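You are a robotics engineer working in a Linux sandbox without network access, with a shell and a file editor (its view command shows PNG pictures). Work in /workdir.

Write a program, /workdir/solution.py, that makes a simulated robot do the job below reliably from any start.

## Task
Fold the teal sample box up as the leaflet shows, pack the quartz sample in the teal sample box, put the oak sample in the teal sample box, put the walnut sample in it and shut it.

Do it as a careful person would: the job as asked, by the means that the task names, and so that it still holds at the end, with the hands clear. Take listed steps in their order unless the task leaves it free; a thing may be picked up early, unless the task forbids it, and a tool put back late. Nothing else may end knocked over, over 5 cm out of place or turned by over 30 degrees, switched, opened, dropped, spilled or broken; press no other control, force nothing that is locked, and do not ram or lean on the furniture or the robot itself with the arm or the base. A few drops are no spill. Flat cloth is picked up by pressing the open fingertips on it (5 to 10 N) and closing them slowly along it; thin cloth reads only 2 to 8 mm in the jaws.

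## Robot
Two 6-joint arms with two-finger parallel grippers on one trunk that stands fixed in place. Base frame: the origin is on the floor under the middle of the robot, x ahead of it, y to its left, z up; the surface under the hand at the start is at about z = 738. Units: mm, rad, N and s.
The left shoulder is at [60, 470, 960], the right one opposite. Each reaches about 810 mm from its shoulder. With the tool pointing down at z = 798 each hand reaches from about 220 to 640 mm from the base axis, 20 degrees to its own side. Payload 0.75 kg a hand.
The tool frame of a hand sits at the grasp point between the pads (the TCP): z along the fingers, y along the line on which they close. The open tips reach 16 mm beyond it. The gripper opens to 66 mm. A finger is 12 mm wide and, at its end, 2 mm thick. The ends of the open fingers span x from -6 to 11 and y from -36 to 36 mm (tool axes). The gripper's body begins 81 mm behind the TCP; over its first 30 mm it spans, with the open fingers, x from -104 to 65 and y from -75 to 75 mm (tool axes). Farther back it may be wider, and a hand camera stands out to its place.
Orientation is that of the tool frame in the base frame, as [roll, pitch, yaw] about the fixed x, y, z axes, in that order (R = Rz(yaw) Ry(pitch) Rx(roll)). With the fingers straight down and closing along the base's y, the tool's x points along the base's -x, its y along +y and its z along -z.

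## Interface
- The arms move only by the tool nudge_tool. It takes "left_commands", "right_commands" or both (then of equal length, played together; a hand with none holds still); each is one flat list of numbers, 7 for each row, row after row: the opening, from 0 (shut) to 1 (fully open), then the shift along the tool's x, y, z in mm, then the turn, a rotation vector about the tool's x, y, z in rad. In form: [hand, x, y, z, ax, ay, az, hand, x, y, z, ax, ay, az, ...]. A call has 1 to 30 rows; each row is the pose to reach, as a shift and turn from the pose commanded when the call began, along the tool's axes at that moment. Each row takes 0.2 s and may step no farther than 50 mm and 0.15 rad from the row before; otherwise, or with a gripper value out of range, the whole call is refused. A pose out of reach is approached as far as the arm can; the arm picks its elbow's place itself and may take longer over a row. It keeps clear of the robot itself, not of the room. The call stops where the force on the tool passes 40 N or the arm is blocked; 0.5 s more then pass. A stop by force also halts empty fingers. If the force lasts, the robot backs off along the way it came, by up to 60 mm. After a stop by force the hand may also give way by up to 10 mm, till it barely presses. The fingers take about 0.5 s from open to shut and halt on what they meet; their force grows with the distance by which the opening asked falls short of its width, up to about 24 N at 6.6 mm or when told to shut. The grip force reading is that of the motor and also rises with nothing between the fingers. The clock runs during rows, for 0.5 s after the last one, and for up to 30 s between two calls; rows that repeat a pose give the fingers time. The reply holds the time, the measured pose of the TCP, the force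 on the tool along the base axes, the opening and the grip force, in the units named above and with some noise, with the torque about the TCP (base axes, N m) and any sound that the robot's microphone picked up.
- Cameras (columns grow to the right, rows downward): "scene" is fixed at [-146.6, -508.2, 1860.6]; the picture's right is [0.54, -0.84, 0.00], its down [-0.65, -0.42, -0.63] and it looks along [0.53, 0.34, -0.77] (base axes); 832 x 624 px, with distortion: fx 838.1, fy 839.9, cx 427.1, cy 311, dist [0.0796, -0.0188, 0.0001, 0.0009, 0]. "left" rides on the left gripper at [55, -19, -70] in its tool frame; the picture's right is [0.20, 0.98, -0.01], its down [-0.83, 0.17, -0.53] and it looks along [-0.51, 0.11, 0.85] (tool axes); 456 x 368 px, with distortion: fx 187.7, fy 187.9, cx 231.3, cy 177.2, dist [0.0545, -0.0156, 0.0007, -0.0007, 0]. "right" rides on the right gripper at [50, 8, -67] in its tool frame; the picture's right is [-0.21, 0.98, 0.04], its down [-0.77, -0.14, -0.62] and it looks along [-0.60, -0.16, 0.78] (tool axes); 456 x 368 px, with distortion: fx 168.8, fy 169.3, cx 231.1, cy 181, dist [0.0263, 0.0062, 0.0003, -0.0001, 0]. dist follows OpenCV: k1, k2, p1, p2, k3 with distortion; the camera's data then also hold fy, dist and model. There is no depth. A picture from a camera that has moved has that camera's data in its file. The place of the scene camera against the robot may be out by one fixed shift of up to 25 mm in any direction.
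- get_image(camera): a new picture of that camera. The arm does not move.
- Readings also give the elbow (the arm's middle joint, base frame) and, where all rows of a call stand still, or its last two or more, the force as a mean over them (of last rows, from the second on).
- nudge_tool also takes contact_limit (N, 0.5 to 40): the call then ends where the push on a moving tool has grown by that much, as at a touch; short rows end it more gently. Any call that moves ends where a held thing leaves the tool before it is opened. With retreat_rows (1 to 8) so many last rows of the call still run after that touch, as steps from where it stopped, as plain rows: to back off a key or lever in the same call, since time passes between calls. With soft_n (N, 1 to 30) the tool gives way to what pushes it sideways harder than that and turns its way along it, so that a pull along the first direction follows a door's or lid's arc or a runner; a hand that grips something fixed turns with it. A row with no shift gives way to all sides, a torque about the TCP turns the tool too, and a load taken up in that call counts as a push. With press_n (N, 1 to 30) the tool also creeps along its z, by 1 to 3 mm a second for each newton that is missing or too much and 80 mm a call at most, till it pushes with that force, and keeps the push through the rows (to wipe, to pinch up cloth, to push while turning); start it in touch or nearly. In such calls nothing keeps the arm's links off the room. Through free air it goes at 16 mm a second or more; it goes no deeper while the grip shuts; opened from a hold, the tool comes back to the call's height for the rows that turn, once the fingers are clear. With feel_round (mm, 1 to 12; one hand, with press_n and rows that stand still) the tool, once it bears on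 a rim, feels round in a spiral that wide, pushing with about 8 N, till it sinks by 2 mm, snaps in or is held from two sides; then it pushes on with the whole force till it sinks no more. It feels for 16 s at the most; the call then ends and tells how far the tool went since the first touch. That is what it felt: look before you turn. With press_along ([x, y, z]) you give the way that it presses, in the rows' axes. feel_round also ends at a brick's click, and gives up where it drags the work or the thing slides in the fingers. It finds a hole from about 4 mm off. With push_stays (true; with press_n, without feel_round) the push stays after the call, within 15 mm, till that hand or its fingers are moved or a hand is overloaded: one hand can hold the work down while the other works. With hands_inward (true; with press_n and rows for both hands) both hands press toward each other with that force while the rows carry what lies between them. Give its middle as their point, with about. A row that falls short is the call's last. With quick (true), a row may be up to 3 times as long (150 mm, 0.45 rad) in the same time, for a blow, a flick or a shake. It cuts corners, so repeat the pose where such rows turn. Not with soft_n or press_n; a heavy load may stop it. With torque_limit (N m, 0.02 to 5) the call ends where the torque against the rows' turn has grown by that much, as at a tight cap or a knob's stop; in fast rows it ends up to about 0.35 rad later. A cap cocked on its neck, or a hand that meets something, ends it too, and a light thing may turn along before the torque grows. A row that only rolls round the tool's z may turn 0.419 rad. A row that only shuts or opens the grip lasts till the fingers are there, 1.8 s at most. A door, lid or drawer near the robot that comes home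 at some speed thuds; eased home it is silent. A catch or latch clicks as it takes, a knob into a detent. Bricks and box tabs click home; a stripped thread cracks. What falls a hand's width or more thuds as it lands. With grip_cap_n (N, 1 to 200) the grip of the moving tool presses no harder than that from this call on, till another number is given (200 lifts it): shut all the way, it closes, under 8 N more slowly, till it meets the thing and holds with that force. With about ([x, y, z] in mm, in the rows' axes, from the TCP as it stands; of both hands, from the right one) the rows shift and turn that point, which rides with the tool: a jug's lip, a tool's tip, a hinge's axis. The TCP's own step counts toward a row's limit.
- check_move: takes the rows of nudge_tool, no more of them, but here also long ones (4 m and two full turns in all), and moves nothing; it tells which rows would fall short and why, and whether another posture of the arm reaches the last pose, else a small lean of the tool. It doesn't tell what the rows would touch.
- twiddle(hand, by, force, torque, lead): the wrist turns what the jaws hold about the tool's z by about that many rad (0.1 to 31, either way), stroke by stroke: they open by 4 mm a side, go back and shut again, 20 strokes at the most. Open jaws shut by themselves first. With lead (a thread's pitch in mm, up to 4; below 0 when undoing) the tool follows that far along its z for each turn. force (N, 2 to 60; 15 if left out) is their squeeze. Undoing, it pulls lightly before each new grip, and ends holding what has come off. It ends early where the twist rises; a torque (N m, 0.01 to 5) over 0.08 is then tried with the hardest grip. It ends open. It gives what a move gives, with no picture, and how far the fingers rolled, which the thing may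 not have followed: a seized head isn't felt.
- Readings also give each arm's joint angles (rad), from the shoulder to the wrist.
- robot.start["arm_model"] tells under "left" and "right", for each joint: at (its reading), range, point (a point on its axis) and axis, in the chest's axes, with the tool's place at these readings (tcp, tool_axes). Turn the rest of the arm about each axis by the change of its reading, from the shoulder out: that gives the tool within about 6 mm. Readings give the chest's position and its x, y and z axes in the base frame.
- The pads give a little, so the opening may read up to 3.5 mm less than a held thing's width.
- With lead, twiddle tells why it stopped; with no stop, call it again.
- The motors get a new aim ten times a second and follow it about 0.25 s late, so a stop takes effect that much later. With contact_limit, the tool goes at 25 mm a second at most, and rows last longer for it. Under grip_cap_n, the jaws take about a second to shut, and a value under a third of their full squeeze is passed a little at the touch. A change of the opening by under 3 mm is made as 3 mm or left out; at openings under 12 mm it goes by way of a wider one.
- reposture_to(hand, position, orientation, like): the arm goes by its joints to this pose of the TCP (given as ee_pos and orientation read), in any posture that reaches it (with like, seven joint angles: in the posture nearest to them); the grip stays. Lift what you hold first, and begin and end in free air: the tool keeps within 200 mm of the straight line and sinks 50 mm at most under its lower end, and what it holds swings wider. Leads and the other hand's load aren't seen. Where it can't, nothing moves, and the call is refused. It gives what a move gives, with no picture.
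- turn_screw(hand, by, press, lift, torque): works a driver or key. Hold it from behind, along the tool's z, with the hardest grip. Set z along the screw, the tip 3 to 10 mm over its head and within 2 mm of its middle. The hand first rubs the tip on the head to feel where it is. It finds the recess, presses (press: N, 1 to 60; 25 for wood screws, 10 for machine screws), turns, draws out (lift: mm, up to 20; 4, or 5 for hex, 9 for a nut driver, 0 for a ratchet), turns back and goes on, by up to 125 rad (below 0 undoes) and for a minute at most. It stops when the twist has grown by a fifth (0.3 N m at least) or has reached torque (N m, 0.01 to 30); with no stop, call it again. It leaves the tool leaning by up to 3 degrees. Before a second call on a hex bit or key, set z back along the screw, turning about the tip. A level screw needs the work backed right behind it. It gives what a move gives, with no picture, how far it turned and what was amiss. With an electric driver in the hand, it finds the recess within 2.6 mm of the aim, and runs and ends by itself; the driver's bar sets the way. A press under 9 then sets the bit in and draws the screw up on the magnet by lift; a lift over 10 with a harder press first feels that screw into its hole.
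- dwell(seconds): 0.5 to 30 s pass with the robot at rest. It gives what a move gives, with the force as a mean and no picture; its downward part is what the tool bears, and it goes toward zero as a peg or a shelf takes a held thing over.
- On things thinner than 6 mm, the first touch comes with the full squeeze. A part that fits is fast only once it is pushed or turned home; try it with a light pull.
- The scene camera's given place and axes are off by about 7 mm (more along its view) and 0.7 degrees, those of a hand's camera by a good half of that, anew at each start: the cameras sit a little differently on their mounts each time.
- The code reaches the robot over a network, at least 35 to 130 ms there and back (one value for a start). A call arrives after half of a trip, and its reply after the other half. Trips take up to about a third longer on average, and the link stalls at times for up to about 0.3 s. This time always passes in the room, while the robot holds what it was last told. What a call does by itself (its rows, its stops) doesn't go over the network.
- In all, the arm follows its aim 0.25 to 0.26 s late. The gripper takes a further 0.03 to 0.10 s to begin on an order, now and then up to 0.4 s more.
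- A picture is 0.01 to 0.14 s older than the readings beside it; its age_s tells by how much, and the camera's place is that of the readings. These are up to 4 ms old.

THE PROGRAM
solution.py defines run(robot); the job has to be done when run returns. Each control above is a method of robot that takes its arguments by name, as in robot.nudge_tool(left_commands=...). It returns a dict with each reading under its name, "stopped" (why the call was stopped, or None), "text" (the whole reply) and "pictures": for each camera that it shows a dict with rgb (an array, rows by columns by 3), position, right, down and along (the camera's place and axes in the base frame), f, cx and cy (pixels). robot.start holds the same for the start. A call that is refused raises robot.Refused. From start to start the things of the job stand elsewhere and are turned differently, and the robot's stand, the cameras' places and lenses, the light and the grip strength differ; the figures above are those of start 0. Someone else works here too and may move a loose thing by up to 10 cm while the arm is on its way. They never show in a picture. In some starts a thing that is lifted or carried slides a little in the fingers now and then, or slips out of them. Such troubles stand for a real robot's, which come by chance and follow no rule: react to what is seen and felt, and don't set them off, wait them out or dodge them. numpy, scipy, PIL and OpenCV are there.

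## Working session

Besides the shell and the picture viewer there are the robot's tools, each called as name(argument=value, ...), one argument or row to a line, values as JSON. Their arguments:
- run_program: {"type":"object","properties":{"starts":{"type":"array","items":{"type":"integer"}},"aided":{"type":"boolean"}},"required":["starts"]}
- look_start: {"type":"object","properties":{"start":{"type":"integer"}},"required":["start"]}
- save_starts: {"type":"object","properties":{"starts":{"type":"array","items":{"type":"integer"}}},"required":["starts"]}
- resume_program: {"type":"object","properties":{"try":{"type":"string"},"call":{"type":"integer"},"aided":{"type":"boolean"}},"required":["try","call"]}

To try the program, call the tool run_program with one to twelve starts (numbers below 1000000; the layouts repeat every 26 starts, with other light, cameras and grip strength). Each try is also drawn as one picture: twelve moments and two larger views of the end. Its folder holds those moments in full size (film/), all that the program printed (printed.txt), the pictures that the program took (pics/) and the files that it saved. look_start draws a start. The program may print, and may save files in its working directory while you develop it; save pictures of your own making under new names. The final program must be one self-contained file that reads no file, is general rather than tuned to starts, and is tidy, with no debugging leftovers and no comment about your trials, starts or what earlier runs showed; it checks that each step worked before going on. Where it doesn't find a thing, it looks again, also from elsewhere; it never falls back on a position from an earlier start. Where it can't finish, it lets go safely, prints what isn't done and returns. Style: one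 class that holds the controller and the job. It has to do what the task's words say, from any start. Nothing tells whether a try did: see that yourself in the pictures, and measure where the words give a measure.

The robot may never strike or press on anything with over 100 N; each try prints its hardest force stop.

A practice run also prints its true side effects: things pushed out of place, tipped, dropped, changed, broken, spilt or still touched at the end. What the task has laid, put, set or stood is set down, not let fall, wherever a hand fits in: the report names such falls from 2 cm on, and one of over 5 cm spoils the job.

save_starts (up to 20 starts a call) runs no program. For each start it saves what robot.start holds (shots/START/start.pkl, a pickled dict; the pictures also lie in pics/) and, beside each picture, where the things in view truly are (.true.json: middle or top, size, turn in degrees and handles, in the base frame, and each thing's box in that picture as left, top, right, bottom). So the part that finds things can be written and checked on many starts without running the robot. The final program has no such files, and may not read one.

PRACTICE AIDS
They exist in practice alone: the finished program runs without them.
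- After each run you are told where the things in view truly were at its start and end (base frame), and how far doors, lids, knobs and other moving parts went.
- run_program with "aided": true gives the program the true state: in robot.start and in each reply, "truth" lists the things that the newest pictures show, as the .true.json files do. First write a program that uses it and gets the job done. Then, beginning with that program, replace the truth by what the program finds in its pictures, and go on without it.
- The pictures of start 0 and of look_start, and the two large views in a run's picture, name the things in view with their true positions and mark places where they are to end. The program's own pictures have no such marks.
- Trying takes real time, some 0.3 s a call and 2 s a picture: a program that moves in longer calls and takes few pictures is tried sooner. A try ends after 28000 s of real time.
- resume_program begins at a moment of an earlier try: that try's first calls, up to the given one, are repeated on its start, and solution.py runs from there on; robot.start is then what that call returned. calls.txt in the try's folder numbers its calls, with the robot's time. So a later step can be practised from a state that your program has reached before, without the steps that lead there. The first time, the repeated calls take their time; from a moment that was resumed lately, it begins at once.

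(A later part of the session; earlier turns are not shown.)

```bash
cd /workdir && cat sight.py shape.py spot.py
```

```text
from motion import *
from scipy.ndimage import map_coordinates
def both(half): return half+[(-x,y) for x,y in half[::-1]]
PANELS={'base':(None,0,0,both([(91.5,-96.5),(91.5,96.6)])),
 'fw':('base',(0,-96.5),(0,-1),both([(92.5,-147.5),(92.5,-96.5)])),
 'wt':('fw',(0,-147.5),(0,-1),both([(89,-154.5),(89,-147.5)])),
 'iw':('wt',(0,-154.5),(0,-1),both([(33,-204.5),(34,-207.4),(66,-207.4),(67,-204.5),(85.6,-204.5),(88.5,-154.5)])),
 'bw':('base',(0,96.6),(0,1),both([(90.5,96.6),(90.5,147.7)])),
 'lid':('bw',(0,147.7),(0,1),both([(87,147.7),(87,330.7)])),
 'flap':('lid',(0,330.7),(0,1),both([(80.9,330.7),(69.1,373)]))}
for n,k in (('L',-1),('R',1)):
    m=lambda P:[(k*x,y) for x,y in P][::k]
    PANELS[n+'s']=('base',(k*91.5,0),(k,0),m([(91.5,-93),(142.5,-93),(142.5,93),(91.5,93)]))
    PANELS[n+'fe']=(n+'s',(0,-93),(0,-1),m([(94.3,-153.2),(131,-153),(140.4,-133.7),(140.6,-93),(94.3,-93)]))
    PANELS[n+'be']=(n+'s',(0,93),(0,1),m([(94.3,93),(140.6,93),(140,132.5),(130.5,151.3),(94.3,151.6)]))
    PANELS[n+'w']=('lid',(k*87,0),(k,0),m([(87,154),(99.8,158.2),(111.2,169.8),(120.1,184),(128,200),(128,306.8),(87,323)]))
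CORNER=np.array([8.7,32.6,16.])
CAMERAS=(*HANDS,'scene')
def tealness(rgb):
    c=rgb.astype(np.float32); return (c[...,1]+.4*c[...,2]-1.4*c[...,0])/(c.sum(-1)+30)
def twist(x): return pose(rotmat(x[3:6]*1e-3),x[:3])
class Sight(Motion):
    def __init__(s,robot):
        super().__init__(robot)
        s.cal={'scene':np.zeros(7),'left':np.zeros(16),'right':np.zeros(16)}
        m=np.zeros((3600,2400),np.uint8)
        for _,_,_,P in PANELS.values(): cv2.fillPoly(m,[np.int32(np.round((np.array(P)+[300,370])*4))],1)
        for x in (-68,33): m[int((370-91.5)*4):(370-87)*4,(300+x)*4:(335+x)*4]=0
        s.outline=(cv2.distanceTransform(1-m,cv2.DIST_L2,0)-cv2.distanceTransform(m,cv2.DIST_L2,0))[::4,::4]/4+.12
    def look(s,*cams):
        views=[]
        for c in cams or CAMERAS:
            r=s.robot.get_image(camera=c); s.note('pic',r,cam=c); views.append(s.view(c,r['pictures'][c]))
        return views
    def view(s,c,p):
        v=dict(p,cam=c)
        if c in HANDS:
            q=read_q(s.last,c); T=cam_pose(p)@inv(s.mount[c]); F=fk(c,q); J=jac(c,q)*np.repeat([1,200],3)[:,None]
            v['q']=q+np.linalg.solve(J.T@J+400*np.eye(6),J.T@np.r_[T[:3,3]-F[:3,3],200*rotvec(T[:3,:3]@F[:3,:3].T)])
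        rgb=cv2.GaussianBlur(p['rgb'].astype(np.float32),(0,0),.6); t=tealness(cv2.GaussianBlur(rgb,(0,0),.8))
        v['teal']=t>.15; v['wood']=(t<-.02)&(rgb[...,0]>60)
        grow=lambda m,n:cv2.dilate(m.astype(np.float32),np.ones((n,n)))
        near=v['wood']&(grow(v['teal'],15)>0); v['rim']=np.zeros((0,3))
        if near.sum()>50:
            w=unit(np.median(rgb[near],0)); d=np.median(rgb[v['teal']],0); a=rgb@(d-w*(d@w)); a=a/np.maximum(grow(cv2.blur(a,(3,3)),7),1)-.5
            ok=(grow(v['teal'],5)>0)&(grow(v['wood'],7)>0); uv=[]
            for dy,dx in ((0,1),(1,0)):
                b=np.roll(a,(-dy,-dx),(0,1)); y,x=np.nonzero((ok&(a*b<0))[2:-2,2:-2]); y+=2; x+=2
                u=a[y,x]/(a[y,x]-b[y,x]); uv.append(np.c_[x+dx*u,y+dy*u])
            uv=np.vstack(uv)
            if len(uv)>40: v['rim']=rays(p,uv[::3])
        return v
    def corners(s,h,v,rgb):
        """where the outer corners of the open fingertips show in a hand's picture"""
        out=[]; grey=cv2.GaussianBlur(rgb.astype(np.float32)[...,1],(0,0),.5)
        for k in (1,-1):
            c,end,back=project(v,app(inv(s.mount[h]),(CORNER+[[0,0,0],[-8,0,0],[4,6,-16]])*[1,k,1])); d=unit(unit(c-back)+unit(c-end)); n=np.array([-d[1],d[0]])
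            for size in (30,14,8):
                A,B=np.meshgrid(*[np.linspace(-size,size,121)]*2,indexing='ij'); G=np.float32(c+A[...,None]*d+B[...,None]*n)
                g=cv2.remap(grey,G[...,0],G[...,1],cv2.INTER_LINEAR); dark=np.percentile(g[:20],15)
                lab=cv2.connectedComponents(np.uint8(g<.5*(dark+np.median(g[90:,30:91]))))[1]; m=lab==np.bincount(lab[:20].ravel(),minlength=2)[1:].argmax()+1
                a,b=(A+.5*B)[m].max(),(A-.5*B)[m].max(); c=c+d*(a+b)/2+n*(a-b)
            out.append(c)
        return np.array(out)
    def eye(s,v,x=None):
        c=v['cam']; x=s.cal[c] if x is None else x
        return (pose(None,x[13:])@fk(c,v['q']+x[7:13]*1e-3)@s.mount[c] if c in HANDS else cam_pose(v))@twist(x)
    def rough(s,views):
        """pose of the flat blank by matching its shape on a map of the table"""
        M=sum(rectify(dict(v,rgb=np.float32(v['teal'])-.7*np.float32(v['wood'])),inv(s.eye(v)),(-200,1100),(-900,1000),8.,s.box[2,3]) for v in views)
        X,Y=np.meshgrid(*[np.arange(-400,401,8.)]*2,indexing='ij'); best=[]
        for a in np.radians(np.arange(-180,180,4)):
            c,n=np.cos(a),np.sin(a); T=map_coordinates(s.outline,[c*Y-n*X+370,c*X+n*Y+300],order=0,cval=9)<0
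            _,top,_,(j,i)=cv2.minMaxLoc(cv2.matchTemplate(M,np.float32(T),cv2.TM_CCORR)); best.append((top/T.sum(),a,200+8*i,-500+8*j))
        top,a,x,y=max(best)
        return pose(rz(a),[x,y,s.box[2,3]]),top
    def misfit(s,v,T):
        """how far (px) the teal rim in a view lies from the flat blank's outline; T: camera in box frame"""
        D=v['rim']@T[:3,:3].T; k=(1.5-T[2,3])/np.minimum(D[:,2],-.05); P=T[:2,3]+k[:,None]*D[:,:2]
        return map_coordinates(s.outline,[P[:,1]+370,P[:,0]+300],order=1,mode='nearest',output=float)/(k/v['f']+.5)
    def descend(s,f,x,spread,scales,mean=0):
        for c in scales:
            r=f(x); J=np.array([f(x+e*.2)-f(x-e*.2) for e in np.eye(len(x))]).T/.4
            w=1/(1+(r/c)**2)**2/(c*c*4); H=J.T@(J*w[:,None])+np.diag(1/spread**2)
            x=x-np.linalg.solve(H,J.T@(w*r)+(x-mean)/spread**2)
        return x
    def calibrate(s,views,scales=(8,6,4,3,2,2,1.5,1.5,1.5)):
        tips={h:[(V[0],s.corners(h,V[0],np.mean([v['rgb'] for v in V],0)))] for h in HANDS for V in [[v for v in views if v['cam']==h]]}
        views=[v for v in views if len(v['rim'])]; B=s.box; part={'scene':slice(4,11),'left':slice(11,27),'right':slice(27,43)}
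        box=lambda x:B@pose(rz(x[3]*1e-3),x[:3]); memo={}
        def f(x):
            out=[]
            for c in CAMERAS:
                key=(c,*x[:4],*x[part[c]])
                if key not in memo: memo[key]=[s.misfit(v,inv(box(x))@s.eye(v,x[part[c]]))-x[part[c]][6] for v in views if v['cam']==c]+[
                    np.tile(np.ravel(project(v,app(inv(s.mount[c]@twist(x[part[c]])),CORNER*[[1,1,1],[1,-1,1]]))-uv)*.1,1000) for v,uv in tips.get(c,[])]
                out+=memo[key]
            return np.concatenate(out)
        spread=np.array([1e3]*4+[20]*3+[10]*3+[.3]+([4]*3+[6]*3+[.3]+[30]*3+[60]*3+[4]*3)*2,float)
        x=s.descend(f,np.r_[np.zeros(4),np.concatenate([s.cal[c] for c in part])],spread,scales)
        s.box=box(x); s.cal={c:x[part[c]] for c in CAMERAS}; s.off={h:s.cal[h][7:13]*1e-3 for h in HANDS}; s.shift={h:s.cal[h][13:] for h in HANDS}; s.floor=s.box[2,3]+8
        return [np.mean(abs(s.misfit(v,inv(s.box)@s.eye(v)))<1) for v in views]
    def overview(s):
        s.swing(**{h:pose(orient(0,0,90+20*SIDE[h]),[270,-200*SIDE[h],1080]) for h in HANDS})
        return s.look()
    def find_blank(s):
        s.box=pose(None,[0,0,740.]); views=s.overview(); s.box,top=s.rough(views)
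        s.calibrate(views,(40,30,25,20,15,12,10,8,6,4,3,2,2))
        return s.survey(views,((90,35,40,260),(90,15,90,190),(130,25,170,260)))
    def survey(s,views,stands=((130,25,170,260),(20,30,140,240),(90,15,90,190),(90,35,40,260),(30,10,-10,240),(0,0,90,300))):
        for az,tilt,yaz,far in stands:
            T={}
            for h in HANDS:
                k=SIDE[h]; R=orient(k*az,tilt,90+k*(yaz-90)); aim=app(s.box,[0,-110 if k>0 else 260,0])
                p=aim-R@app(s.mount[h]@pose(),far*unit([0,-.3,1])); p[0]=np.clip(p[0],280,500); p[2]=max(p[2],s.box[2,3]+110)
                mid=app(s.box,[0,75,0])[1]; p[1]=mid-k*max(k*(mid-p[1]),150)
                w=p-215*R[:,2]-SHOULDER[h]; p-=w*max(0,1-560/np.linalg.norm(w)); T[h]=pose(R,p)
            s.swing(**T); views+=s.look(*HANDS)
        s.calibrate(views); s.see_samples(views); s.map_table(views[:3])
    def locate(s,views,scales=(20,14,10,7,5,3,2,1.5,1.5)):
        views=[v for v in views if len(v['rim'])]; B=s.box; E=[s.eye(v) for v in views]
        box=lambda x:B@pose(rz(x[2]*1e-3),[*x[:2],0])
        f=lambda x:np.concatenate([s.misfit(v,inv(box(x))@e)-s.cal[v['cam']][6] for v,e in zip(views,E)])
        x=s.descend(f,np.zeros(3),np.full(3,1e3),scales); s.box=box(x)
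        return np.mean(abs(f(x))<1.5)
from sight import *
NAMES=list(PANELS)
def frames(fold):
    """each panel's pose in the box frame, as a move from its place in the flat blank"""
    F={'base':np.eye(4)}
    for n in NAMES[1:]:
        parent,c,out,_=PANELS[n]; a=np.radians(fold[n]); R=ry(-a*out[0]) if out[0] else rx(a*out[1]); c=np.array([*c,0.])
        F[n]=F[parent]@pose(R,c-R@c)
    return np.array([F[n] for n in NAMES])
class Shape(Sight):
    def __init__(s,robot):
        super().__init__(robot); s.fold={n:0. for n in NAMES}; H=[]; cuts=[]
        for i,n in enumerate(NAMES):
            P=cv2.convexHull(np.float32(PANELS[n][3]))[:,0].astype(float); H.append(P[np.minimum(np.arange(8),len(P)-1)])
            for a,b in zip(P,np.roll(P,-1,0)):
                out=unit([b[1]-a[1],a[0]-b[0],0]); S=np.linspace(a,b,int(np.linalg.norm(b-a)/14)+2)
                for a,b in zip(S,S[1:]):
                    x,y=(a+b)/2+3*out[:2]
                    if s.outline[int(y+370.5),int(x+300.5)]>1: cuts.append((i,[[*a,-1.5],[*a,1.5],[*b,1.5],[*b,-1.5]],out))
        H=np.array(H); D=np.roll(H,-1,1)-H; N=D[...,::-1]*[1,-1]
        s.mesh=dict(hull=np.concatenate([np.dstack([H,np.full(H.shape[:2],z)]) for z in (-1.5,1.5)],1),normal=N,limit=(N*H).sum(2),**dict(zip(('owner','quad','out'),map(np.array,zip(*cuts)))))
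    def evidence(s,v,scale):
        """a view without lens distortion as a map: 1 teal, -1 not teal, 0 dark, as the robot is"""
        rgb=cv2.GaussianBlur(v['rgb'].astype(np.float32),(0,0),.5); t=tealness(rgb); bright=rgb.max(2)
        teal=t>.15; around=(t<.06)&(cv2.dilate(np.uint8(teal),np.ones((25,25)))>0)
        if min(teal.sum(),around.sum())<200: return None
        lit=bright>.62*np.percentile(bright[around],70); hi,lo=np.median(t[teal]),np.median(t[around&lit])
        e=np.clip(1.4*(2*t-hi-lo)/(hi-lo),-1,1); e[(e<0)&(cv2.dilate(np.uint8(lit&(e<0)),np.ones((3,3)))==0)]=0
        K=np.array([[v['f'],0,v['cx']],[0,v['fy'],v['cy']],[0,0,1]]); K2=K*[[scale],[scale],[1]]
        maps=cv2.initUndistortRectifyMap(K,np.array(v['dist'],float),None,K2,tuple(int(n*scale) for n in e.shape[::-1]),cv2.CV_32F)
        if scale<1: e=cv2.GaussianBlur(e,(0,0),.4/scale)
        return cv2.remap(np.float32(e),*maps,cv2.INTER_LINEAR),K2,inv(s.eye(v))
    def draw(s,F,K,shape):
        """where teal shows, for panel poses F in a camera's frame; cut edges are not teal"""
        m=s.mesh; R,p=F[:,:3,:3],F[:,:3,3]; im=np.zeros(shape,np.uint8); i=m['owner']
        def pixels(X):
            X=X@K.T; return np.int32(16*X[...,:2]/np.maximum(X[...,2:],15))
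        for P in pixels(m['hull']@R.transpose(0,2,1)+p[:,None]): cv2.fillConvexPoly(im,cv2.convexHull(P),1,shift=4)
        Q=m['quad']@R[i].transpose(0,2,1)+p[i,None]; c=Q.mean(1); n=np.einsum('kij,kj->ki',R[i],m['out']); ok=(c*n).sum(1)<-.25*np.linalg.norm(c,axis=1); Q,c,i=Q[ok],c[ok],i[ok]
        eye=-(p[:,None]@R); ray=c@R; u=-eye[...,2]/(ray[...,2]+1e-9); hit=(eye+u[...,None]*ray)[...,:2]
        hidden=(hit@m['normal'].transpose(0,2,1)<=m['limit'][:,None]).all(2)&(u>0)&(u<1)&(np.arange(len(F))[:,None]!=i)
        cv2.fillPoly(im,list(pixels(Q[~hidden.any(0)])),0,shift=4)
        return im
    def match(s,E,box,fold):
        F=box@frames(fold); total=0
        for e,K,T in E:
            im=s.draw(T@F,K,e.shape); total+=cv2.mean(e,im)[0]*cv2.countNonZero(im)
        return total
    def unexplained(s,E):
        F=s.box@frames(s.fold); bad=seen=0
        for e,K,T in E:
            im=s.draw(T@F,K,e.shape); near=cv2.dilate(im,np.ones((15,15)))
            bad+=cv2.erode(np.uint8(near*(e*(2.*im-1)<-.5)),np.ones((3,3))).sum(); seen+=(im*(e>.5)).sum()
        return bad/(seen+1)
    def fit(s,E,hinges,steps):
        def moved(k,d):
            if k in hinges: return s.box,{**s.fold,k:s.fold[k]+d}
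            if k=='bend': return s.box,{**s.fold,hinges[0]:s.fold[hinges[0]]+d,hinges[1]:s.fold[hinges[1]]-1.4*d}
            c=np.array([0,60.,0]); R=rz(d/170*(k==2)); return s.box@pose(R,c-R@c+d*np.eye(3)[k]*(k<2)),s.fold
        best=s.match(E,s.box,s.fold)
        for d in steps:
            for k in (0,1,2,*hinges,*['bend'][:len(hinges)>1]):
                for sign in (1,-1):
                    went=0
                    while went<8 and (score:=s.match(E,*(new:=moved(k,sign*d))))>best: best,(s.box,s.fold)=score,new; went+=1
                    if went: break
    def scan(s,E,name):
        s.fold[name]=max(np.arange(-48 if name[-1]=='e' else 0,121,6.),key=lambda a:s.match(E,s.box,{**s.fold,name:a}))
    def gauge_box(s,views,hinges):
        coarse,fine=([e for v in views if (e:=s.evidence(v,k))] for k in (.5,1.5)); hinges=[*hinges]
        hinges+=[n for n in NAMES if PANELS[n][0] in hinges and n[-1]=='e']
        for n in hinges: s.scan(coarse,n)
        s.fit(coarse,hinges,(16,8,8,4,4,2))
        for n in hinges: s.scan(fine,n)
        s.fit(fine,hinges,(3,2,1,1,.5))
        return s.unexplained(coarse)
from shape import *
TINTS={'quartz':(.45,.46,.48),'oak':(.76,.66,.52),'walnut':(.41,.32,.27)}
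AREA=((150,820),(-850,500)); CELL=5.
GRID=np.stack(np.meshgrid(*[np.arange(*r,CELL) for r in AREA],indexing='ij'),-1)
def cell(p): return np.int32(np.clip(np.round((np.asarray(p)[...,:2]-GRID[0,0])/CELL),0,np.array(GRID.shape[:2])-1))
def depth(mask): return CELL*cv2.distanceTransform(np.uint8(mask),cv2.DIST_L2,0)
LABEL=np.array([12.3,-10.8,0])
def border(a,b,n=14):
    """points along the four sides of a rectangle with half sizes a and b"""
    u=np.linspace(-.85,.85,n)
    return np.array([np.c_[(k+0*u)*a,u*b,0*u] for k in (1,-1)]+[np.c_[u*a,(k+0*u)*b,0*u] for k in (1,-1)])
RINGS=np.array([LABEL+border(18,5),LABEL+border(23,9.5),border(38.3,22.3),border(41.7,25.7),border(31,4)+[0,11,0]])
class Spot(Shape):
    samples={}; table=0
    def spot_samples(s,v,z,area=((170,800),(-850,200)),res=1.5):
        """blocks with a white label whose tops show at the height z: (worth, name, pose)"""
        E=s.eye(v); im=np.log(np.float32(rectify(v,inv(E),*area,res,z))+6); origin=np.array(area)[:,0]; out=[]
        white=cv2.morphologyEx(im[...,2]+.3*im[...,0],cv2.MORPH_CLOSE,np.ones((5,5))); lit=cv2.morphologyEx(white,cv2.MORPH_TOPHAT,cv2.getStructuringElement(cv2.MORPH_ELLIPSE,(17,17)))
        lit=cv2.GaussianBlur(cv2.erode(lit,np.ones((4,4))),(0,0),6)
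        def read(x):
            P=np.float32((app(pose(rz(x[2]/40),[*x[:2],0]),RINGS)[...,:2]-origin)/res).reshape(20,-1,2)
            return cv2.remap(im,P[...,1],P[...,0],cv2.INTER_LINEAR).reshape(5,4,-1,3)
        def worth(x):
            label,around,inner,outer,top=read(x).mean(2)
            return np.sqrt(np.maximum(label-around,0)[:,2]).sum()+np.sqrt(np.linalg.norm(inner-outer,axis=1)).sum()*.7-abs(inner-top.mean(0)).mean(1).sum()
        peaks=np.argwhere((lit==cv2.dilate(lit,np.ones((21,21))))&(lit>.05))
        for p in sorted(peaks,key=lambda p:-white[tuple(p)]-2*lit[tuple(p)])[:25]:
            x=max((np.r_[origin+res*p+(rz(a)@([d,0,0]-LABEL))[:2],40*a] for a in np.arange(0,6.28,.175) for d in (-5,0,5)),key=worth)
            for d in (3,3,2,2,1,1,1,.5,.5):
                x=max([x,*(x+d*np.eye(3)),*(x-d*np.eye(3))],key=worth)
            label,around,inner,outer,top=read(x); tint=np.median(top,(0,1)); paper=np.percentile(label,80,axis=(0,1))
            step=(label-around).mean(1)[:,2].min(); rough=np.percentile(abs(np.array([around,inner,top])-tint),85); edge=np.sort(np.linalg.norm((inner-outer).mean(1),axis=1))[1]
            off={n:np.hypot(d.mean(),3*d.std()) for n in TINTS for d in [tint-paper-np.log(TINTS[n])]}; name=min(off,key=off.get)
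            if step>.1 and rough<.24 and edge>.07 and off[name]<.33 and outer.max(2).min()>1.9:
                T=pose(rz(x[2]/40),[*x[:2],z]); sight=E[:3,3]-T[:3,3]
                if s.inside(T): T[:3,3]+=3*sight/sight[2]
                out.append((np.linalg.norm(sight)/v['f']+(v['cam']!='right')+5*(rough+off[name]),name,T))
        return out
    def inside(s,T): return s.fold['fw']>80 and abs((inv(s.box)@T)[:2,3]).max()<85
    def see_samples(s,views):
        found=sorted((f for v in views for f in s.spot_samples(v,s.box[2,3]+18.5)),key=lambda f:-f[0])
        seen={name:T for _,name,T in found}; s.samples={**s.samples,**seen}
        return seen
    def map_table(s,views):
        """mark the cells that show bare table, or the box on it"""
        known=np.zeros(GRID.shape[:2],np.uint8); P=[app(s.box,[0,y,0]) for y in (-200,300)]+[app(T,[x,y,0]) for T in s.samples.values() for x in (-40,40) for y in (-24,24)]
        cv2.fillConvexPoly(known,cv2.convexHull(cell(P)[:,::-1].copy()),1)
        for v in views:
            im=cv2.medianBlur(rectify(dict(v,rgb=cv2.GaussianBlur(np.float32(v['rgb']),(0,0),1)),inv(s.eye(v)),*AREA,CELL,s.box[2,3]-1.5),3).clip(0)
            light=im.sum(2)+1; hue=im/light[...,None]; bare=(known>0)&(tealness(im)<.03)&(light>20)
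            if bare.sum()<200: continue
            bare&=light>.7*np.percentile(light[bare],80); ratio=light/np.median(light[bare])
            like=(np.linalg.norm(hue-np.median(hue[bare],0),axis=2)<.022)&(abs(np.log(ratio))<.4)&(cv2.morphologyEx(ratio,cv2.MORPH_GRADIENT,np.ones((3,3)))<.2)
            parts=cv2.connectedComponents(cv2.morphologyEx(np.uint8(like),cv2.MORPH_OPEN,np.ones((3,3))),connectivity=4)[1]
            s.table=s.table|cv2.dilate(np.uint8(np.isin(parts,parts[bare])&(parts>0)),np.ones((3,3)))
        s.table=cv2.morphologyEx(s.table|known|s.cover([s.box],.85),cv2.MORPH_CLOSE,np.ones((9,9)))
    def cover(s,poses,size=1):
        """cells that the box sweeps over between these poses"""
        m=np.zeros(GRID.shape[:2],np.uint8)
        for F,P in zip(frames(s.fold),s.mesh['hull']):
            cv2.fillConvexPoly(m,cv2.convexHull(cell(np.vstack([app(B,size*app(F,P)) for B in poses]))[:,::-1].copy()),1)
        return m
```

```bash
cd /workdir && cat dev.py chain.py vf.sh v.sh va.sh tools/full.py; ls tools; ls runs | tail -12
```

```text
import pickle,time,os,sys,traceback
from job import *
np.set_printoptions(linewidth=200,suppress=True,precision=1)
SHORT={'left side':'Ls','right side':'Rs','left front ear':'Lfe','right front ear':'Rfe','left back ear':'Lbe','right back ear':'Rbe','front wall':'fw','wall top':'wt','inner wall':'iw','back wall':'bw','lid':'lid','left lid wing':'Lw','right lid wing':'Rw','lid flap':'flap'}
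class Dev:
    calls=0; quiet=False; gauge=np.eye(4)
    def settle(s,*a,**k):
        q=s.quiet; s.quiet=True; super().settle(*a,**k); s.quiet=q
    def begin(s):
        s.f=open('log.pkl','wb'); s.txt=open('log.txt','w'); s.tag=''; s.shown={}; s.prev={}
        pickle.dump(dict(kind='start',r=s.robot.start),s.f)
    def say(s,*a): print(*a,file=s.txt,flush=True)
    def angles(s,r=None):
        return {SHORT[t['name'][16:]]:t['now'] for t in (r or s.last).get('truth',[]) if 'now' in t}
    def true_box(s,r=None):
        th={t['name'][16:]:t for t in (r or s.last).get('truth',[]) if t['name'].startswith('teal')}
        M={'':(0,0),'left side':(-91.5,0),'right side':(91.5,0),'front wall':(0,-96.5),'back wall':(0,96.6)}
        ks=[k for k in M if k in th]
        if len(ks)<2: return None
        A=np.array([[*M[k],0] for k in ks]); B=np.array([th[k].get('pivot',th[k]['centre']) for k in ks]); a=A-A.mean(0); b=B-B.mean(0)
        y=np.arctan2((a[:,0]*b[:,1]-a[:,1]*b[:,0]).sum(),(a[:,:2]*b[:,:2]).sum()); s.tilt=th.get('',{}).get('tilt')
        return s.gauge@pose(rz(y),B.mean(0)-rz(y)@A.mean(0))
    def state(s): return {k:v for k,v in s.__dict__.items() if k not in('quiet','robot','f','txt','last','views','outline','mesh')}
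    def note(s,kind,r=None,**k):
        s.calls+=1
        pickle.dump(dict(kind=kind,r=r or s.last,last=s.last,state=s.state(),n=s.calls,**k),s.f); s.f.flush()
        if kind=='move': s.things={}
        s.seen.update(s.angles(r)); s.things.update({t['name']:t for t in (r or s.last).get('truth',[])})
        if kind!='move': return
        out=f'{s.calls} {s.tag}'
        for h in HANDS:
            I=inv(s.box); p=(I@s.tip(h))[:3,3]; g=(I@s.goal(h))[:3,3]
            key=np.r_[p,g,s.last[h+'_gripper_width'],s.felt(h)/2]
            if h in s.prev and abs(key-s.prev[h]).max()<1: continue
            s.prev[h]=key
            out+=' %s(%.0f %.0f %.1f|%.0f %.0f %.0f|w%.0f F%.0f %.0f %.0f)'%(h[0].upper(),*p,*(p-g),s.last[h+'_gripper_width'],*(I[:3,:3]@s.felt(h)))
        A=s.angles(); B=s.true_box()
        if B is not None:
            D=inv(s.box)@B; A.update(bx=D[0,3],by=D[1,3],bz=D[2,3],byaw=np.degrees(np.arctan2(D[1,0],D[0,0])),tilt=s.tilt or 0)
        for n,a in A.items():
            if abs(a-s.shown.get(n,0))>=1.8: out+=f' {n}={a:.0f}'; s.shown[n]=a
        for l in s.last['text'].split('\n'):
            if not l.startswith(('left_','right_','t:','chest','stops so')) and 'allow' not in l: out+=' !'+l[:200]
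        s.line=out.replace('-0 ','0 ').replace('-0|','0|')
        if not s.quiet or '!' in out or (s.quiet==2 and '=' in out): s.say(s.line)
    def mark(s):
        pickle.dump(dict(kind='mark',last=s.last,state=s.state(),n=s.calls),s.f); s.f.flush(); s.say(s.calls,'MARK')
    def snap(s,*cams):
        for c in cams or ('scene',):
            r=s.robot.get_image(camera=c); s.note('pic',r,cam=c)
    def restore(s,run,call):
        sys.path.insert(0,'/workdir/tools'); from lg import load
        import glob
        E=[e for d in glob.glob(f'/workdir/runs/{run}*') for e in load(os.path.basename(d)) if e.get('n',-1)==call or (call is None and e['kind']=='mark')][::-1]
        e=min(E,key=lambda e:sum(abs(np.array(e['last'][k])-s.last[k]).sum() for k in ('left_ee_pos','right_ee_pos'))+.1*abs(e['last']['t']-s.last['t'])); s.__dict__.update(e['state']); s.shown={}; s.prev={}
        s.say('restored',np.array(e['last']['left_ee_pos'])-s.last['left_ee_pos'],np.array(e['last']['right_ee_pos'])-s.last['right_ee_pos'])
class X(Dev,Job):
    def __init__(s,robot):
        super().__init__(robot); s.begin(); s.fold={n:0. for n in PANELS}; s.seen={}; s.things={}
    def measure(s,views):
        u=super().measure(views); B=s.true_box(dict(truth=list(s.things.values()))); D=inv(B)@s.box if B is not None else np.eye(4)
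        err={k:round(s.fold[k]-v) for k,v in s.seen.items() if k in s.moved and abs(s.fold[k]-v)>2.5}
        for k,v in zip('XYA',(D[0,3],D[1,3],150*D[1,0])):
            if abs(v)>2: err[k]=round(v)
        if u>.002: err['u']=round(1000*u)
        s.say('   fold',{k:round(v) for k,v in (s.seen or s.fold).items() if abs(v)>1.5},'box',s.box[:3,3],round(np.degrees(np.arctan2(s.box[1,0],s.box[0,0])),1))
        if err: s.say('   > err',*[f'{k}{v:+}' for k,v in err.items()])
        s.truth=(B,dict(s.seen))
        if s.cheat: s.fold.update({k:v for k,v in s.seen.items() if k in s.cheat})
    cheat=()
    def known(s):
        s.off={'left':np.array([42.6,15,-12,-124.3,1,-6.1])*1e-3,'right':np.array([5.8,2,5,7.2,-34,56.8])*1e-3}
        c,y=pickle.load(open('/workdir/shots/poses.pkl','rb'))[1]; s.box=pose(rz(y),c)
def guarded(job,cls=None):
    def run(robot):
        s=(cls or X)(robot)
        try: job(s)
        except Exception as e:
            s.say('9999 EXC',repr(e)[:300],[(f.name,f.lineno) for f in traceback.extract_tb(e.__traceback__)][1:])
            s.snap('scene')
    return run
import sys; sys.path.insert(0,'/workdir')
from dev import *
@guarded
def run(s):
    s.quiet=2; s.cheat=('fw','wt','iw','bw','lid')
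    s.whole()
#!/bin/bash
# vf.sh [run]: short history (changes at each inspection) of every start of a run
r=${1:-$(ls /workdir/runs | sort -V | tail -1)}; for d in $(ls -d /workdir/runs/${r%%_*}_* | sort -V); do echo "== $(basename $d)"; python3 - $d/log.txt <<'P'
import sys,re
old={}; n=0; tag=''; out=[]
for l in open(sys.argv[1]):
    m=re.match(r'(\d+) (\S*)',l)
    if m: n=m.group(1); tag=m.group(2) if m.group(2)!='MARK' else tag
    if l.startswith('   fold'):
        d=eval(l[l.index('{'):l.index('}')+1]); out.append(tag+':'+','.join((k if k!=tag else '')+str(d.get(k,0)) for k in {**old,**d,**({tag:0} if tag in('Rs','Ls','Rw','Lw','fw','flap') else {})} if abs(d.get(k,0)-old.get(k,0))>2 or k==tag)); old=d
    elif 'MARK' in l: out.append(f'[{n}]')
    elif 'HALT' in l or 'EXC' in l or l.startswith('   >'): out.append(f'<{n} {l.strip()[:170]}>')
    elif 'heard' in l: out.append('('+l[l.index('heard')+7:].strip()[:30]+')')
print(' '.join(out))
P
done
#!/bin/bash
# v.sh [first last cams]: log of the newest run and its contact sheet
r=$(ls -d /workdir/runs/*/ | sort -V | tail -1); r=$(basename $r); echo $r
awk -v a=${1:-0} -v b=${2:-99999} '{if($1+0>0)n=$1+0; if(n>=a&&n<=b)print}' /workdir/runs/$r/log.txt | cut -c1-700
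cd /workdir/tools; python3 show.py $r ${1:-0} ${2:-99999} $3 2>&1 | tail -1
#!/bin/bash
# va.sh [n]: last n log lines of every start of the newest run
r=$(ls /workdir/runs | sort -V | tail -1); for d in $(ls -d /workdir/runs/${r%%_*}_* | sort -V); do echo "== $(basename $d)"; tail -n ${1:-5} $d/log.txt | cut -c1-400; done
from off import *
# full.py run a b : full log lines of calls a..b
run=sys.argv[1]; a,b=map(int,sys.argv[2:4]); L=load(run); s,_=offline(run,Job,first=1e9,last=0); shown={}; prev={}
for e in L[1:]:
    if e['kind']!='move' or not a<=e['n']<=b: continue
    s.last=e['last']; s.__dict__.update(e['state']); out=f"{e['n']}"; I=inv(s.box)
    for h in HANDS:
        p=(I@s.tip(h))[:3,3]; g=(I@s.goal(h))[:3,3]; key=np.r_[p,g,s.last[h+'_gripper_width']]
        if h in prev and abs(key-prev[h]).max()<1: continue
        prev[h]=key; out+=' %s(%.0f %.0f %.0f|%.0f %.0f %.0f|w%.0f/%.0f g%.0f F%.0f %.0f %.0f)'%(h[0].upper(),*p,*(p-g),s.last[h+'_gripper_width'],s.jaw[h],s.last[h+'_grip_force'],*s.felt(h))
    for n,v in Dev.angles(s).items():
        if abs(v-shown.setdefault(n,v))>1.5: out+=f' {n}={v:.0f}'; shown[n]=v
    print(out.replace('-0 ','0 ').replace('-0|','0|'),e['last']['stopped'] or '')
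__pycache__
a1.py
a2.py
a3.py
a4.py
a5.py
a6.py
a7.py
b1.py
b2.py
b3.py
b4.py
b5.py
b6.py
b7.py
b8.py
bb.py
blk.py
cal.pkl
cc.py
clr.py
dry.py
ff.py
full.py
geom0.py
k1.py
k2.pkl
k2.py
k3.py
lg.py
m1.py
off.py
pk.py
plot.py
r1.py
s1.py
s2.py
s3.py
s4.py
s5.py
s6.py
s7.py
show.py
smp.py
st.py
tab.py
top.py
top2.py
075_start12
076_start12
077_start14
077_start26
077_start27
077_start37
078_start37
079_start37
081_start13
081_start18
081_start52
081_start6
```

```bash
cd /workdir && ./vf.sh 081; cat tools/off.py tools/lg.py tools/show.py tools/dry.py tools/m1.py
```

```text
== 081_start6
[13] pick: <17 > err X-3> [106] <115 > True 45.9> Ls:86,Lfe-29,Lbe-29 [139] preRs:Rs9 preRs:Rs12 Rs:83,Rfe-11,Rbe-11 Rs:90,Rfe-30,Rbe-32 [229] Rfe:88 Rfe:94 Lfe:86 Lfe:94 [293] <302 > True 21.4> fw:45,wt11 <310 > err fw+8> [320] (click, click) roll:Lfe90,fw90,wt86,Rfe90,iw93 <350 > err fw+4 wt+39 iw-31 X+2> [363] bring: Rbe:91 Lbe:83 Lbe:91 [426] <9999 9999 EXC Halt('stopped in row 8 (left hand): the force on the tool passed its limit at 40 N (the readings are from after the stop); the commanded pose is now the measured>
== 081_start13
[13] <16 HALT no hold on the quartz sample> pick: <16 > err X+5> [81] Ls:0 bring: Ls:0 Ls:0 bring: Ls:0 bring: <205 > True 39.3> Ls:Lbe-41,Lfe-41,90 [229] bring: bring: preRs:Rs8 <271 > err Rs-3> preRs:Ls86,Rs12 <290 > err Rs+3 X-3> Rs:83,Rfe-10,Rbe-10 <313 > err X-3> Rs:Rfe-30,Rbe-33,90 <338 > err Rs-3 X-3> [349] Rfe:90 <355 > err X-3> <370 HALT stopped in row 16 (right hand): the force on the tool passed its limit at 40 N (the readings are from after the stop); the commanded pose is now the measured one> Lfe:-2,Ls91 bring: <407 HALT left hand out of reach, approached as far as the arm can: row 1 (row 1: the arm can't take that pose from this posture; short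 by 0.0 mm and 0.087 rad)> Lfe:5 bring: <443 HALT left hand out of reach, approached as far as the arm can: row 1 (row 1: the arm can't take that pose from this posture; short by 0.0 mm and 0.087 rad)> Lfe:5 bring: <475 HALT stopped in row 13 (right hand): the force on the tool passed its limit at 40 N (the readings are from after the stop); the commanded pose is now the measured one> Lfe:5 <9999 9999 EXC Halt('stopped in row 2 (left hand): the force on the tool passed its limit at 40 N (the readings are from after the stop); the commanded pose is now the measured>
== 081_start18
[13] <14 HALT no hold on the walnut sample> pick: <14 > err X+4 Y+3> [114] <123 > True 42.9> Ls:88,Lfe-35,Lbe-35 [147] preRs:Rs9 <159 > err Rs-3> preRs:Ls85,Rs12 <178 > err X-2> Rs:83,Rfe-11,Rbe-11 Rs:90,Rfe-28,Rbe-30 [237] Rfe:88 Rfe:94 Lfe:Ls88,86 Lfe:93 <291 > err Lfe-3> [301] <310 > True 21.2> fw:45,wt11 <318 > err fw+7> [328] (click, click) roll:Lfe90,fw90,wt95,Rfe90,iw84 <358 > err iw-37> [371] bring: Rbe:88 Lbe:84 Lbe:92 [438] bring: preRw:Rw5 <469 > err X+2> preRw: <488 > err X+2 A+2> bring: preRw: <522 > err X+2> preRw: <541 > err X+2> bring: preRw: <576 > err X+2> preRw: preRw: <614 > err X+2> bring: preRw: <647 > err X+2 A+2> preRw: <666 > err X+2> <9999 9999 EXC Halt('stopped in row 4 (right hand): the force on the tool passed its limit at 40 N (the readings are from after the stop); the commanded pose is now the measure>
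== 081_start52
[16] : <16 > err X-8> [86] Ls:0 bring: <129 > False 9.4> Ls:9 <150 > False 81.8> Ls:40 bring: Ls:87,Lbe-30,Lfe-30 [204] preRs:Rs9 preRs:Rs12 Rs:83,Rfe-11,Rbe-11 Rs:Rfe-29,Rbe-30,90 [294] Rfe:86 bring: Rfe:93 <333 > err Rfe-3> Lfe:89 <351 > err Lfe-4> Lfe:95 <367 > err Lfe-4> [375] <384 > False 0.1> fw:wt3,0 <404 > True 21.5> fw:wt9,45 <412 > err fw+5> [422] (click, click) roll:Lfe90,wt85,fw90,Rfe90,iw94 <452 > err iw+8> [465] Rbe:89 bring: Lbe:82 Lbe:92 [527] bring: preRw:Rw5 <558 > err X+2> preRw: <577 > err A+2> bring: <588 > err A+2> preRw: preRw: <630 > err X+2 A+2> bring: preRw: <663 > err X+2> preRw: <682 > err A+2> preRw: <701 > err A+3> bring: <712 > err A+2> preRw: <734 > err X+2 A+2> preRw: <753 > err Rw-3> preRw: <772 > err Y+2 A+2> <9999 9999 EXC Halt('Rw does not fold') [('run', 6), ('whole', 143), ('fold_box', 295), ('crease', 286)]>
from lg import *
from plot import *
from dev import *
class Fake:
    def __init__(s,start): s.start=start
def offline(run,cls=Sight,first=0,last=1e9):
    L=load(run); st=L[0]['r']
    if 'left' not in st.get('pictures',{}) or L[1]['n']>1: st=pickle.load(open('/workdir/shots/0/start.pkl','rb'))
    s=cls(Fake(st)); V=[]
    for e in L[1:]:
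        if e['n']>last: break
        s.last=e['last']; s.__dict__.update(e['state'])
        if e['kind']=='pic' and e['n']>=first: V.append(dict(s.view(e['cam'],e['r']['pictures'][e['cam']]),e=e))
    return s,V
import pickle,sys,glob
sys.path.insert(0,'/workdir')
def load(run):
    out=[]
    p=glob.glob(f'/workdir/runs/{run}*/log.pkl')[0] if not glob.glob(f'/workdir/runs/{run}/log.pkl') else f'/workdir/runs/{run}/log.pkl'
    with open(p,'rb') as f:
        while True:
            try: out.append(pickle.load(f))
            except (EOFError,pickle.UnpicklingError): return out
from lg import *
from plot import *
from cam import *
# show.py run [first last] : contact sheet of the pictures; scene pictures cropped round the box
L=[e for e in load(sys.argv[1]) if e['kind']=='pic']
if len(sys.argv)>2: L=[e for e in L if int(sys.argv[2])<=e['n']<=int(sys.argv[3])]
if len(sys.argv)>4: L=[e for e in L if e['cam'][0] in sys.argv[4]]
ims=[]
for e in L:
    p=e['r']['pictures'][e['cam']]; im=p['rgb']
    if e['cam']=='scene':
        X=app(inv(cam_pose(p))@e['state']['box'],[0,20,40]); c=project(p,X); k=456/(p['f']*520/X[2])
        im=cv2.warpAffine(im,np.array([[k,0,228-k*c[0]],[0,k,184-k*c[1]]]),(456,368),flags=cv2.INTER_CUBIC)
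    im=(255*(im/255)**.7).astype(np.uint8); cv2.putText(im,f"{e['n']} {e['cam'][0]} {e['state']['tag']}",(3,16),0,.6,(255,255,0),2); ims.append(im)
n=min(len(ims),3 if len(ims)<=6 else 4 if len(ims)<=16 else 6)
grid(ims,n,'/workdir/pics/a.png',min(1,1400/456/n))
# dry.py: run solution-like steps against an ideal robot, to catch exceptions and reach problems
from off import *
import motion
from clr import clear
BEST={}
class Ideal:
    def __init__(s,start):
        s.start=start; s.r=dict(start); s.job=None
    def nudge_tool(s,**k):
        j=s.job; r=dict(s.r,text='',stopped=None)
        for h in HANDS:
            q=j.want[h]; T=fk(h,q); r[h+'_joint angles']=list(np.insert(q,2,0)); r[h+'_ee_pos']=list(T[:3,3]); r[h+'_orientation']=list(Rot.from_matrix(T[:3,:3]).as_euler('xyz')); r[h+'_gripper_width']=j.jaw[h]
        s.n=getattr(s,'n',0)+1; s.rows=getattr(s,'rows',0)+len(next(iter(k.values())))//7
        return r
class D(Job):
    seen={}
    def send(s,**k):
        for row in s.rows:
            c=clear(s,{h:ik(h,row[h][0] if h in row else s.cmd[h],s.want[h])[0] for h in HANDS}); BEST[s.tag]=min(BEST.get(s.tag,(999,)),(*c,getattr(s.robot,'n',0)))
        super().send(**k)
    def say(s,*a): print(s.tag,*a)
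    def lag(s,h): return np.array([0,0,-9.])*(app(s.goal(h),[0,s.finger_y[h],0])[2]<733)
    def mark(s): print(s.tag,'calls',s.robot.n,'rows',s.robot.rows)
    def inspect(s,*hinges):
        super().inspect(*hinges)
        for n in hinges: s.fold[n]=20 if s.tag[:3]=='pre' else {'flap':57,'fw':50,'bw':25,'lid':3}.get(n,90)
    def look(s,*a): return []
    def measure(s,v): pass
    def map_table(s,v): s.table=np.uint8((GRID[...,0]>200)&(GRID[...,1]>-600))
    def see_samples(s,v): return s.samples
    def grip(s,h,w,*a,**k):
        r=super().grip(h,w,*a,**k)
        if s.tag=='pick': s.held=min(s.samples,key=lambda n:np.linalg.norm((s.samples[n]-s.goal(h))[:3,3])); s.rel=inv(s.goal(h))@s.samples[s.held]; return 47
        if s.tag=='carry' and w==57: T=s.goal(h)@s.rel; s.samples[s.held]=pose(rz(np.arctan2(T[1,0],T[0,0])),[*T[:2,3],758.5])
        return r
    def rake(s,T): super().rake(T); T[:2,3]-=100*unit(T[:2,3]-[60,-470]); print('raked')
    def drag(s,target): super().drag(target); s.box=target
def make(k=0):
    R=Ideal(pickle.load(open(f'/workdir/shots/{k}/start.pkl','rb'))); s=R.job=D(R); s.fold={n:0. for n in PANELS}; s.box=pose(None,[*WORK,740]); s.floor=748; s.tag=''; return s
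if __name__=='__main__':
    from smp import things
    for k in sys.argv[1:]:
        s=make(); s.overview(); s.map_table(0); s.samples={n:pose(rz(np.radians(t['yaw'])),[*t['centre'][:2],758.5]) for n in SLOTS for t in [things(k)[n+' sample']]}; t0=time.time(); print('==',k)
        s.make_room(s.box)
        if len(sys.argv)==2: s.fold_box(); s.finish()
        else:
            s.box=pose(None,[*PACK,740]); s.fold.update({n:90 for n in NAMES},bw=30,lid=3,flap=57)
            for n in SLOTS: s.pack(n)
        print(round(time.time()-t0),'s')
    print({k:v[0] for k,v in BEST.items()})
from off import *
from shape import *
import time
def cases(run):
    L=load(run); s,_=offline(run,Shape,first=1e9,last=0); V=[]
    for i,e in enumerate(L[1:],1):
        if e['kind']=='pic' and 'moved' in e['state']:
            s.last=e['last']; s.__dict__.update(e['state']); V.append(s.view(e['cam'],e['r']['pictures'][e['cam']]))
        elif V:
            if len(V)==3: s.fold=dict(s.fold); yield s,V,e['state'],e['n']
            V=[]
if __name__=='__main__':
  for run in sys.argv[1:]:
    out=[]; t=time.time()
    for s,V,T,n in cases(run):
        u=s.gauge_box(V,s.moved); D=inv(T['box'])@s.box
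        out.append(f"{n}[{D[0,3]:.1f} {D[1,3]:.1f} {np.degrees(D[1,0]):.1f}]"+''.join(f"{k}{T['fold'][k]:.0f}{s.fold[k]-T['fold'][k]:+.0f} " for k in NAMES if k in s.moved or abs(s.fold[k]-T['fold'][k])>4)+(f'u{1000*u:.0f}' if u>.001 else ''))
    print(run,' '.join(out),f'{(time.time()-t)/len(out):.1f}s',flush=True)
```

```bash
cd /workdir/tools && python3 full.py 081_start6 420 440; tail -3 ../runs/081_start6/log.txt; echo; python3 full.py 081_start18 438 490; echo;  python3 full.py 081_start18 666 700
```

```text
420 L(-19 175 170|1 0 0|w66/66 g0 F0 0 -1) R(-20 -115 170|0 0 0|w66/66 g0 F-2 -2 3) 
423 L(-149 229 200|1 -1 0|w66/66 g0 F-4 3 5) R(-150 -170 200|0 0 0|w66/66 g0 F-2 -2 1) 
427 L(-24 249 72|1 -1 0|w0/0 g19 F2 -1 -3) R(-24 -56 70|1 -1 -2|w0/0 g21 F-1 -1 0) 
428 L(-24 250 2|1 0 0|w0/0 g20 F1 -1 -14) R(-25 -56 3|0 -1 1|w0/0 g21 F3 3 -12) 
429 
430 L(-31 157 2|6 11 0|w0/0 g0 F0 0 -3) R(-48 -149 6|0 10 4|w0/0 g21 F0 0 -3) stopped in row 8 (left hand): the force on the tool passed its limit at 40 N (the readings are from after the stop); the commanded pose is now the measured one
427 bring L(-24 249 71.6|1 -1 0|w0 F2 -1 -3) R(-24 -56 69.7|1 -1 -2|w0 F-1 -1 0) bx=-2
430 bring L(-31 157 1.7|6 11 0|w0 F0 0 -3) R(-48 -149 5.6|0 10 4|w0 F0 0 -3) bx=-14 by=-89 byaw=-2 !stopped in row 8 (left hand): the force on the tool passed its limit at 40 N (the readings are from after the stop); the commanded pose is now the measured one
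9999 EXC Halt('stopped in row 8 (left hand): the force on the tool passed its limit at 40 N (the readings are from after the stop); the commanded pose is now the measured one') [('run', 6), ('whole', 143), ('fold_box', 295), ('crease', 279), ('bring', 224), ('drag', 31), ('path', 140), ('play', 98), ('send', 117)]

439 L(-25 251 71|0 1 0|w0/0 g26 F4 -3 -6) R(-23 -56 70|2 -1 -1|w0/0 g26 F1 1 -6) 
440 L(-25 252 2|0 2 0|w0/0 g26 F3 -2 -15) R(-23 -56 3|2 -1 2|w0/0 g26 F2 3 -14) 
441 
442 L(-29 155 2|9 10 0|w0/0 g26 F0 -9 -20) R(-46 -157 3|-2 4 2|w0/0 g26 F1 -3 -16) 
443 L(-30 151 2|8 6 0|w0/0 g26 F-2 -8 -21) R(-46 -160 4|-1 0 2|w0/0 g26 F5 0 -21) 
444 
445 L(-34 146 1|4 2 0|w0/0 g25 F-3 -10 -24) R(-44 -165 3|1 -4 2|w0/0 g26 F5 0 -17) 
446 L(-35 145 1|4 1 0|w0/0 g26 F-4 -9 -24) 
447 
448 R(-43 -166 3|2 -5 2|w0/0 g26 F5 2 -16) 
449 
450 L(-36 145 133|2 0 2|w0/0 g26 F-1 0 6) R(-44 -162 131|1 -1 0|w0/0 g26 F-2 -2 10) 
451 L(-18 265 171|2 0 1|w66/66 g0 F0 0 -1) R(-19 -115 169|1 0 -1|w66/66 g0 F-6 -7 15) 
454 L(-149 231 201|1 1 1|w66/66 g0 F-1 0 -1) R(-149 -169 199|1 1 -1|w66/66 g0 F-3 -3 -0) 
458 L(95 226 94|2 1 0|w0/0 g26 F4 -3 -3) R(-92 -30 97|0 0 -1|w50/50 g0 F-1 -2 8) 
459 L(94 227 17|1 2 1|w0/0 g26 F2 -2 -6) 
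460 L(94 228 5|1 3 0|w0/0 g26 F3 -3 -5) 
461 
462 R(-93 -31 26|-2 -1 -2|w50/50 g0 F1 2 1) 
463 R(-93 -31 25|-2 -1 -3|w2/0 g33 F1 1 6) 
464 L(95 227 5|2 2 0|w0/0 g26 F5 -5 -35) R(-48 -22 136|-5 8 -3|w2/0 g33 F-7 -13 16) Rw=24 lid=15 bw=-3 
465 R(-88 -34 28|3 -4 0|w2/0 g33 F3 7 -11) Rw=0 lid=0 bw=1 
466 R(-93 -31 25|-1 -1 -3|w50/50 g0 F0 0 4) 
467 R(-89 -28 97|2 2 -1|w50/50 g0 F-6 -9 20) 
468 L(96 226 4|3 1 -1|w0/0 g26 F0 -1 -8) 
469 L(96 225 118|3 0 3|w0/0 g26 F1 -1 -1) Rw=5 
470 L(-19 265 170|1 0 0|w66/66 g0 F-2 2 6) R(-19 -114 171|1 1 1|w66/66 g0 F-7 -7 20) 
473 L(-148 229 201|2 -1 1|w66/66 g0 F-3 3 11) R(-150 -169 199|0 1 -1|w66/66 g0 F-1 -2 -3) 
477 L(95 226 94|2 1 0|w0/0 g26 F4 -3 -4) R(-90 -29 97|2 1 -1|w50/50 g0 F1 1 6) 
478 L(97 227 18|4 2 2|w0/0 g26 F2 -3 -9) 
479 L(96 227 6|3 2 1|w0/0 g26 F3 -3 -7) 
480 L(97 227 4|4 2 -1|w0/0 g26 F2 -3 -28) Rw=1 
481 R(-92 -30 27|-1 0 -1|w50/50 g0 F2 2 1) 
482 R(-92 -29 26|-1 1 -2|w2/0 g33 F-1 -2 6) 
483 L(96 226 5|3 1 0|w0/0 g26 F0 -1 -27) R(-49 -21 135|-6 9 -4|w2/0 g33 F-7 -13 16) Rw=24 lid=16 bw=-4 
484 R(-89 -34 27|2 -4 -1|w2/0 g34 F4 9 -12) Rw=0 lid=0 bw=1 
485 R(-91 -31 26|1 -1 -2|w50/50 g0 F-1 0 5) 
486 R(-90 -29 98|2 1 0|w50/50 g0 F-6 -8 12) 
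487 L(96 225 4|3 0 -1|w0/0 g25 F0 -1 -7) 
488 L(96 228 117|3 3 2|w0/0 g26 F-3 1 1) Rw=5 
489 L(-18 265 170|2 0 0|w66/66 g0 F-2 1 1) R(-19 -114 169|1 1 -1|w66/66 g0 F-8 -7 19) 

666 L(96 226 116|3 1 1|w0/0 g23 F-7 6 7) R(-90 -30 100|1 0 2|w50/50 g0 F-3 -4 12) 
667 L(-18 266 170|2 1 0|w66/66 g0 F0 -1 0) R(-19 -113 170|1 2 0|w66/66 g0 F-10 -9 21) 
670 L(-148 230 202|2 0 2|w66/66 g0 F-2 1 8) R(-150 -167 199|0 3 -1|w66/66 g0 F-4 -6 -2) 
674 L(-23 251 71|2 1 0|w0/0 g25 F4 -4 -9) R(-22 -53 71|3 2 -1|w0/0 g26 F3 2 -10) 
675 L(-26 253 2|-1 3 0|w0/0 g25 F0 0 -3) R(-25 -57 3|0 -2 2|w0/0 g0 F0 0 -3) stopped in row 4 (right hand): the force on the tool passed its limit at 40 N (the readings are from after the stop); the commanded pose is now the measured one
```

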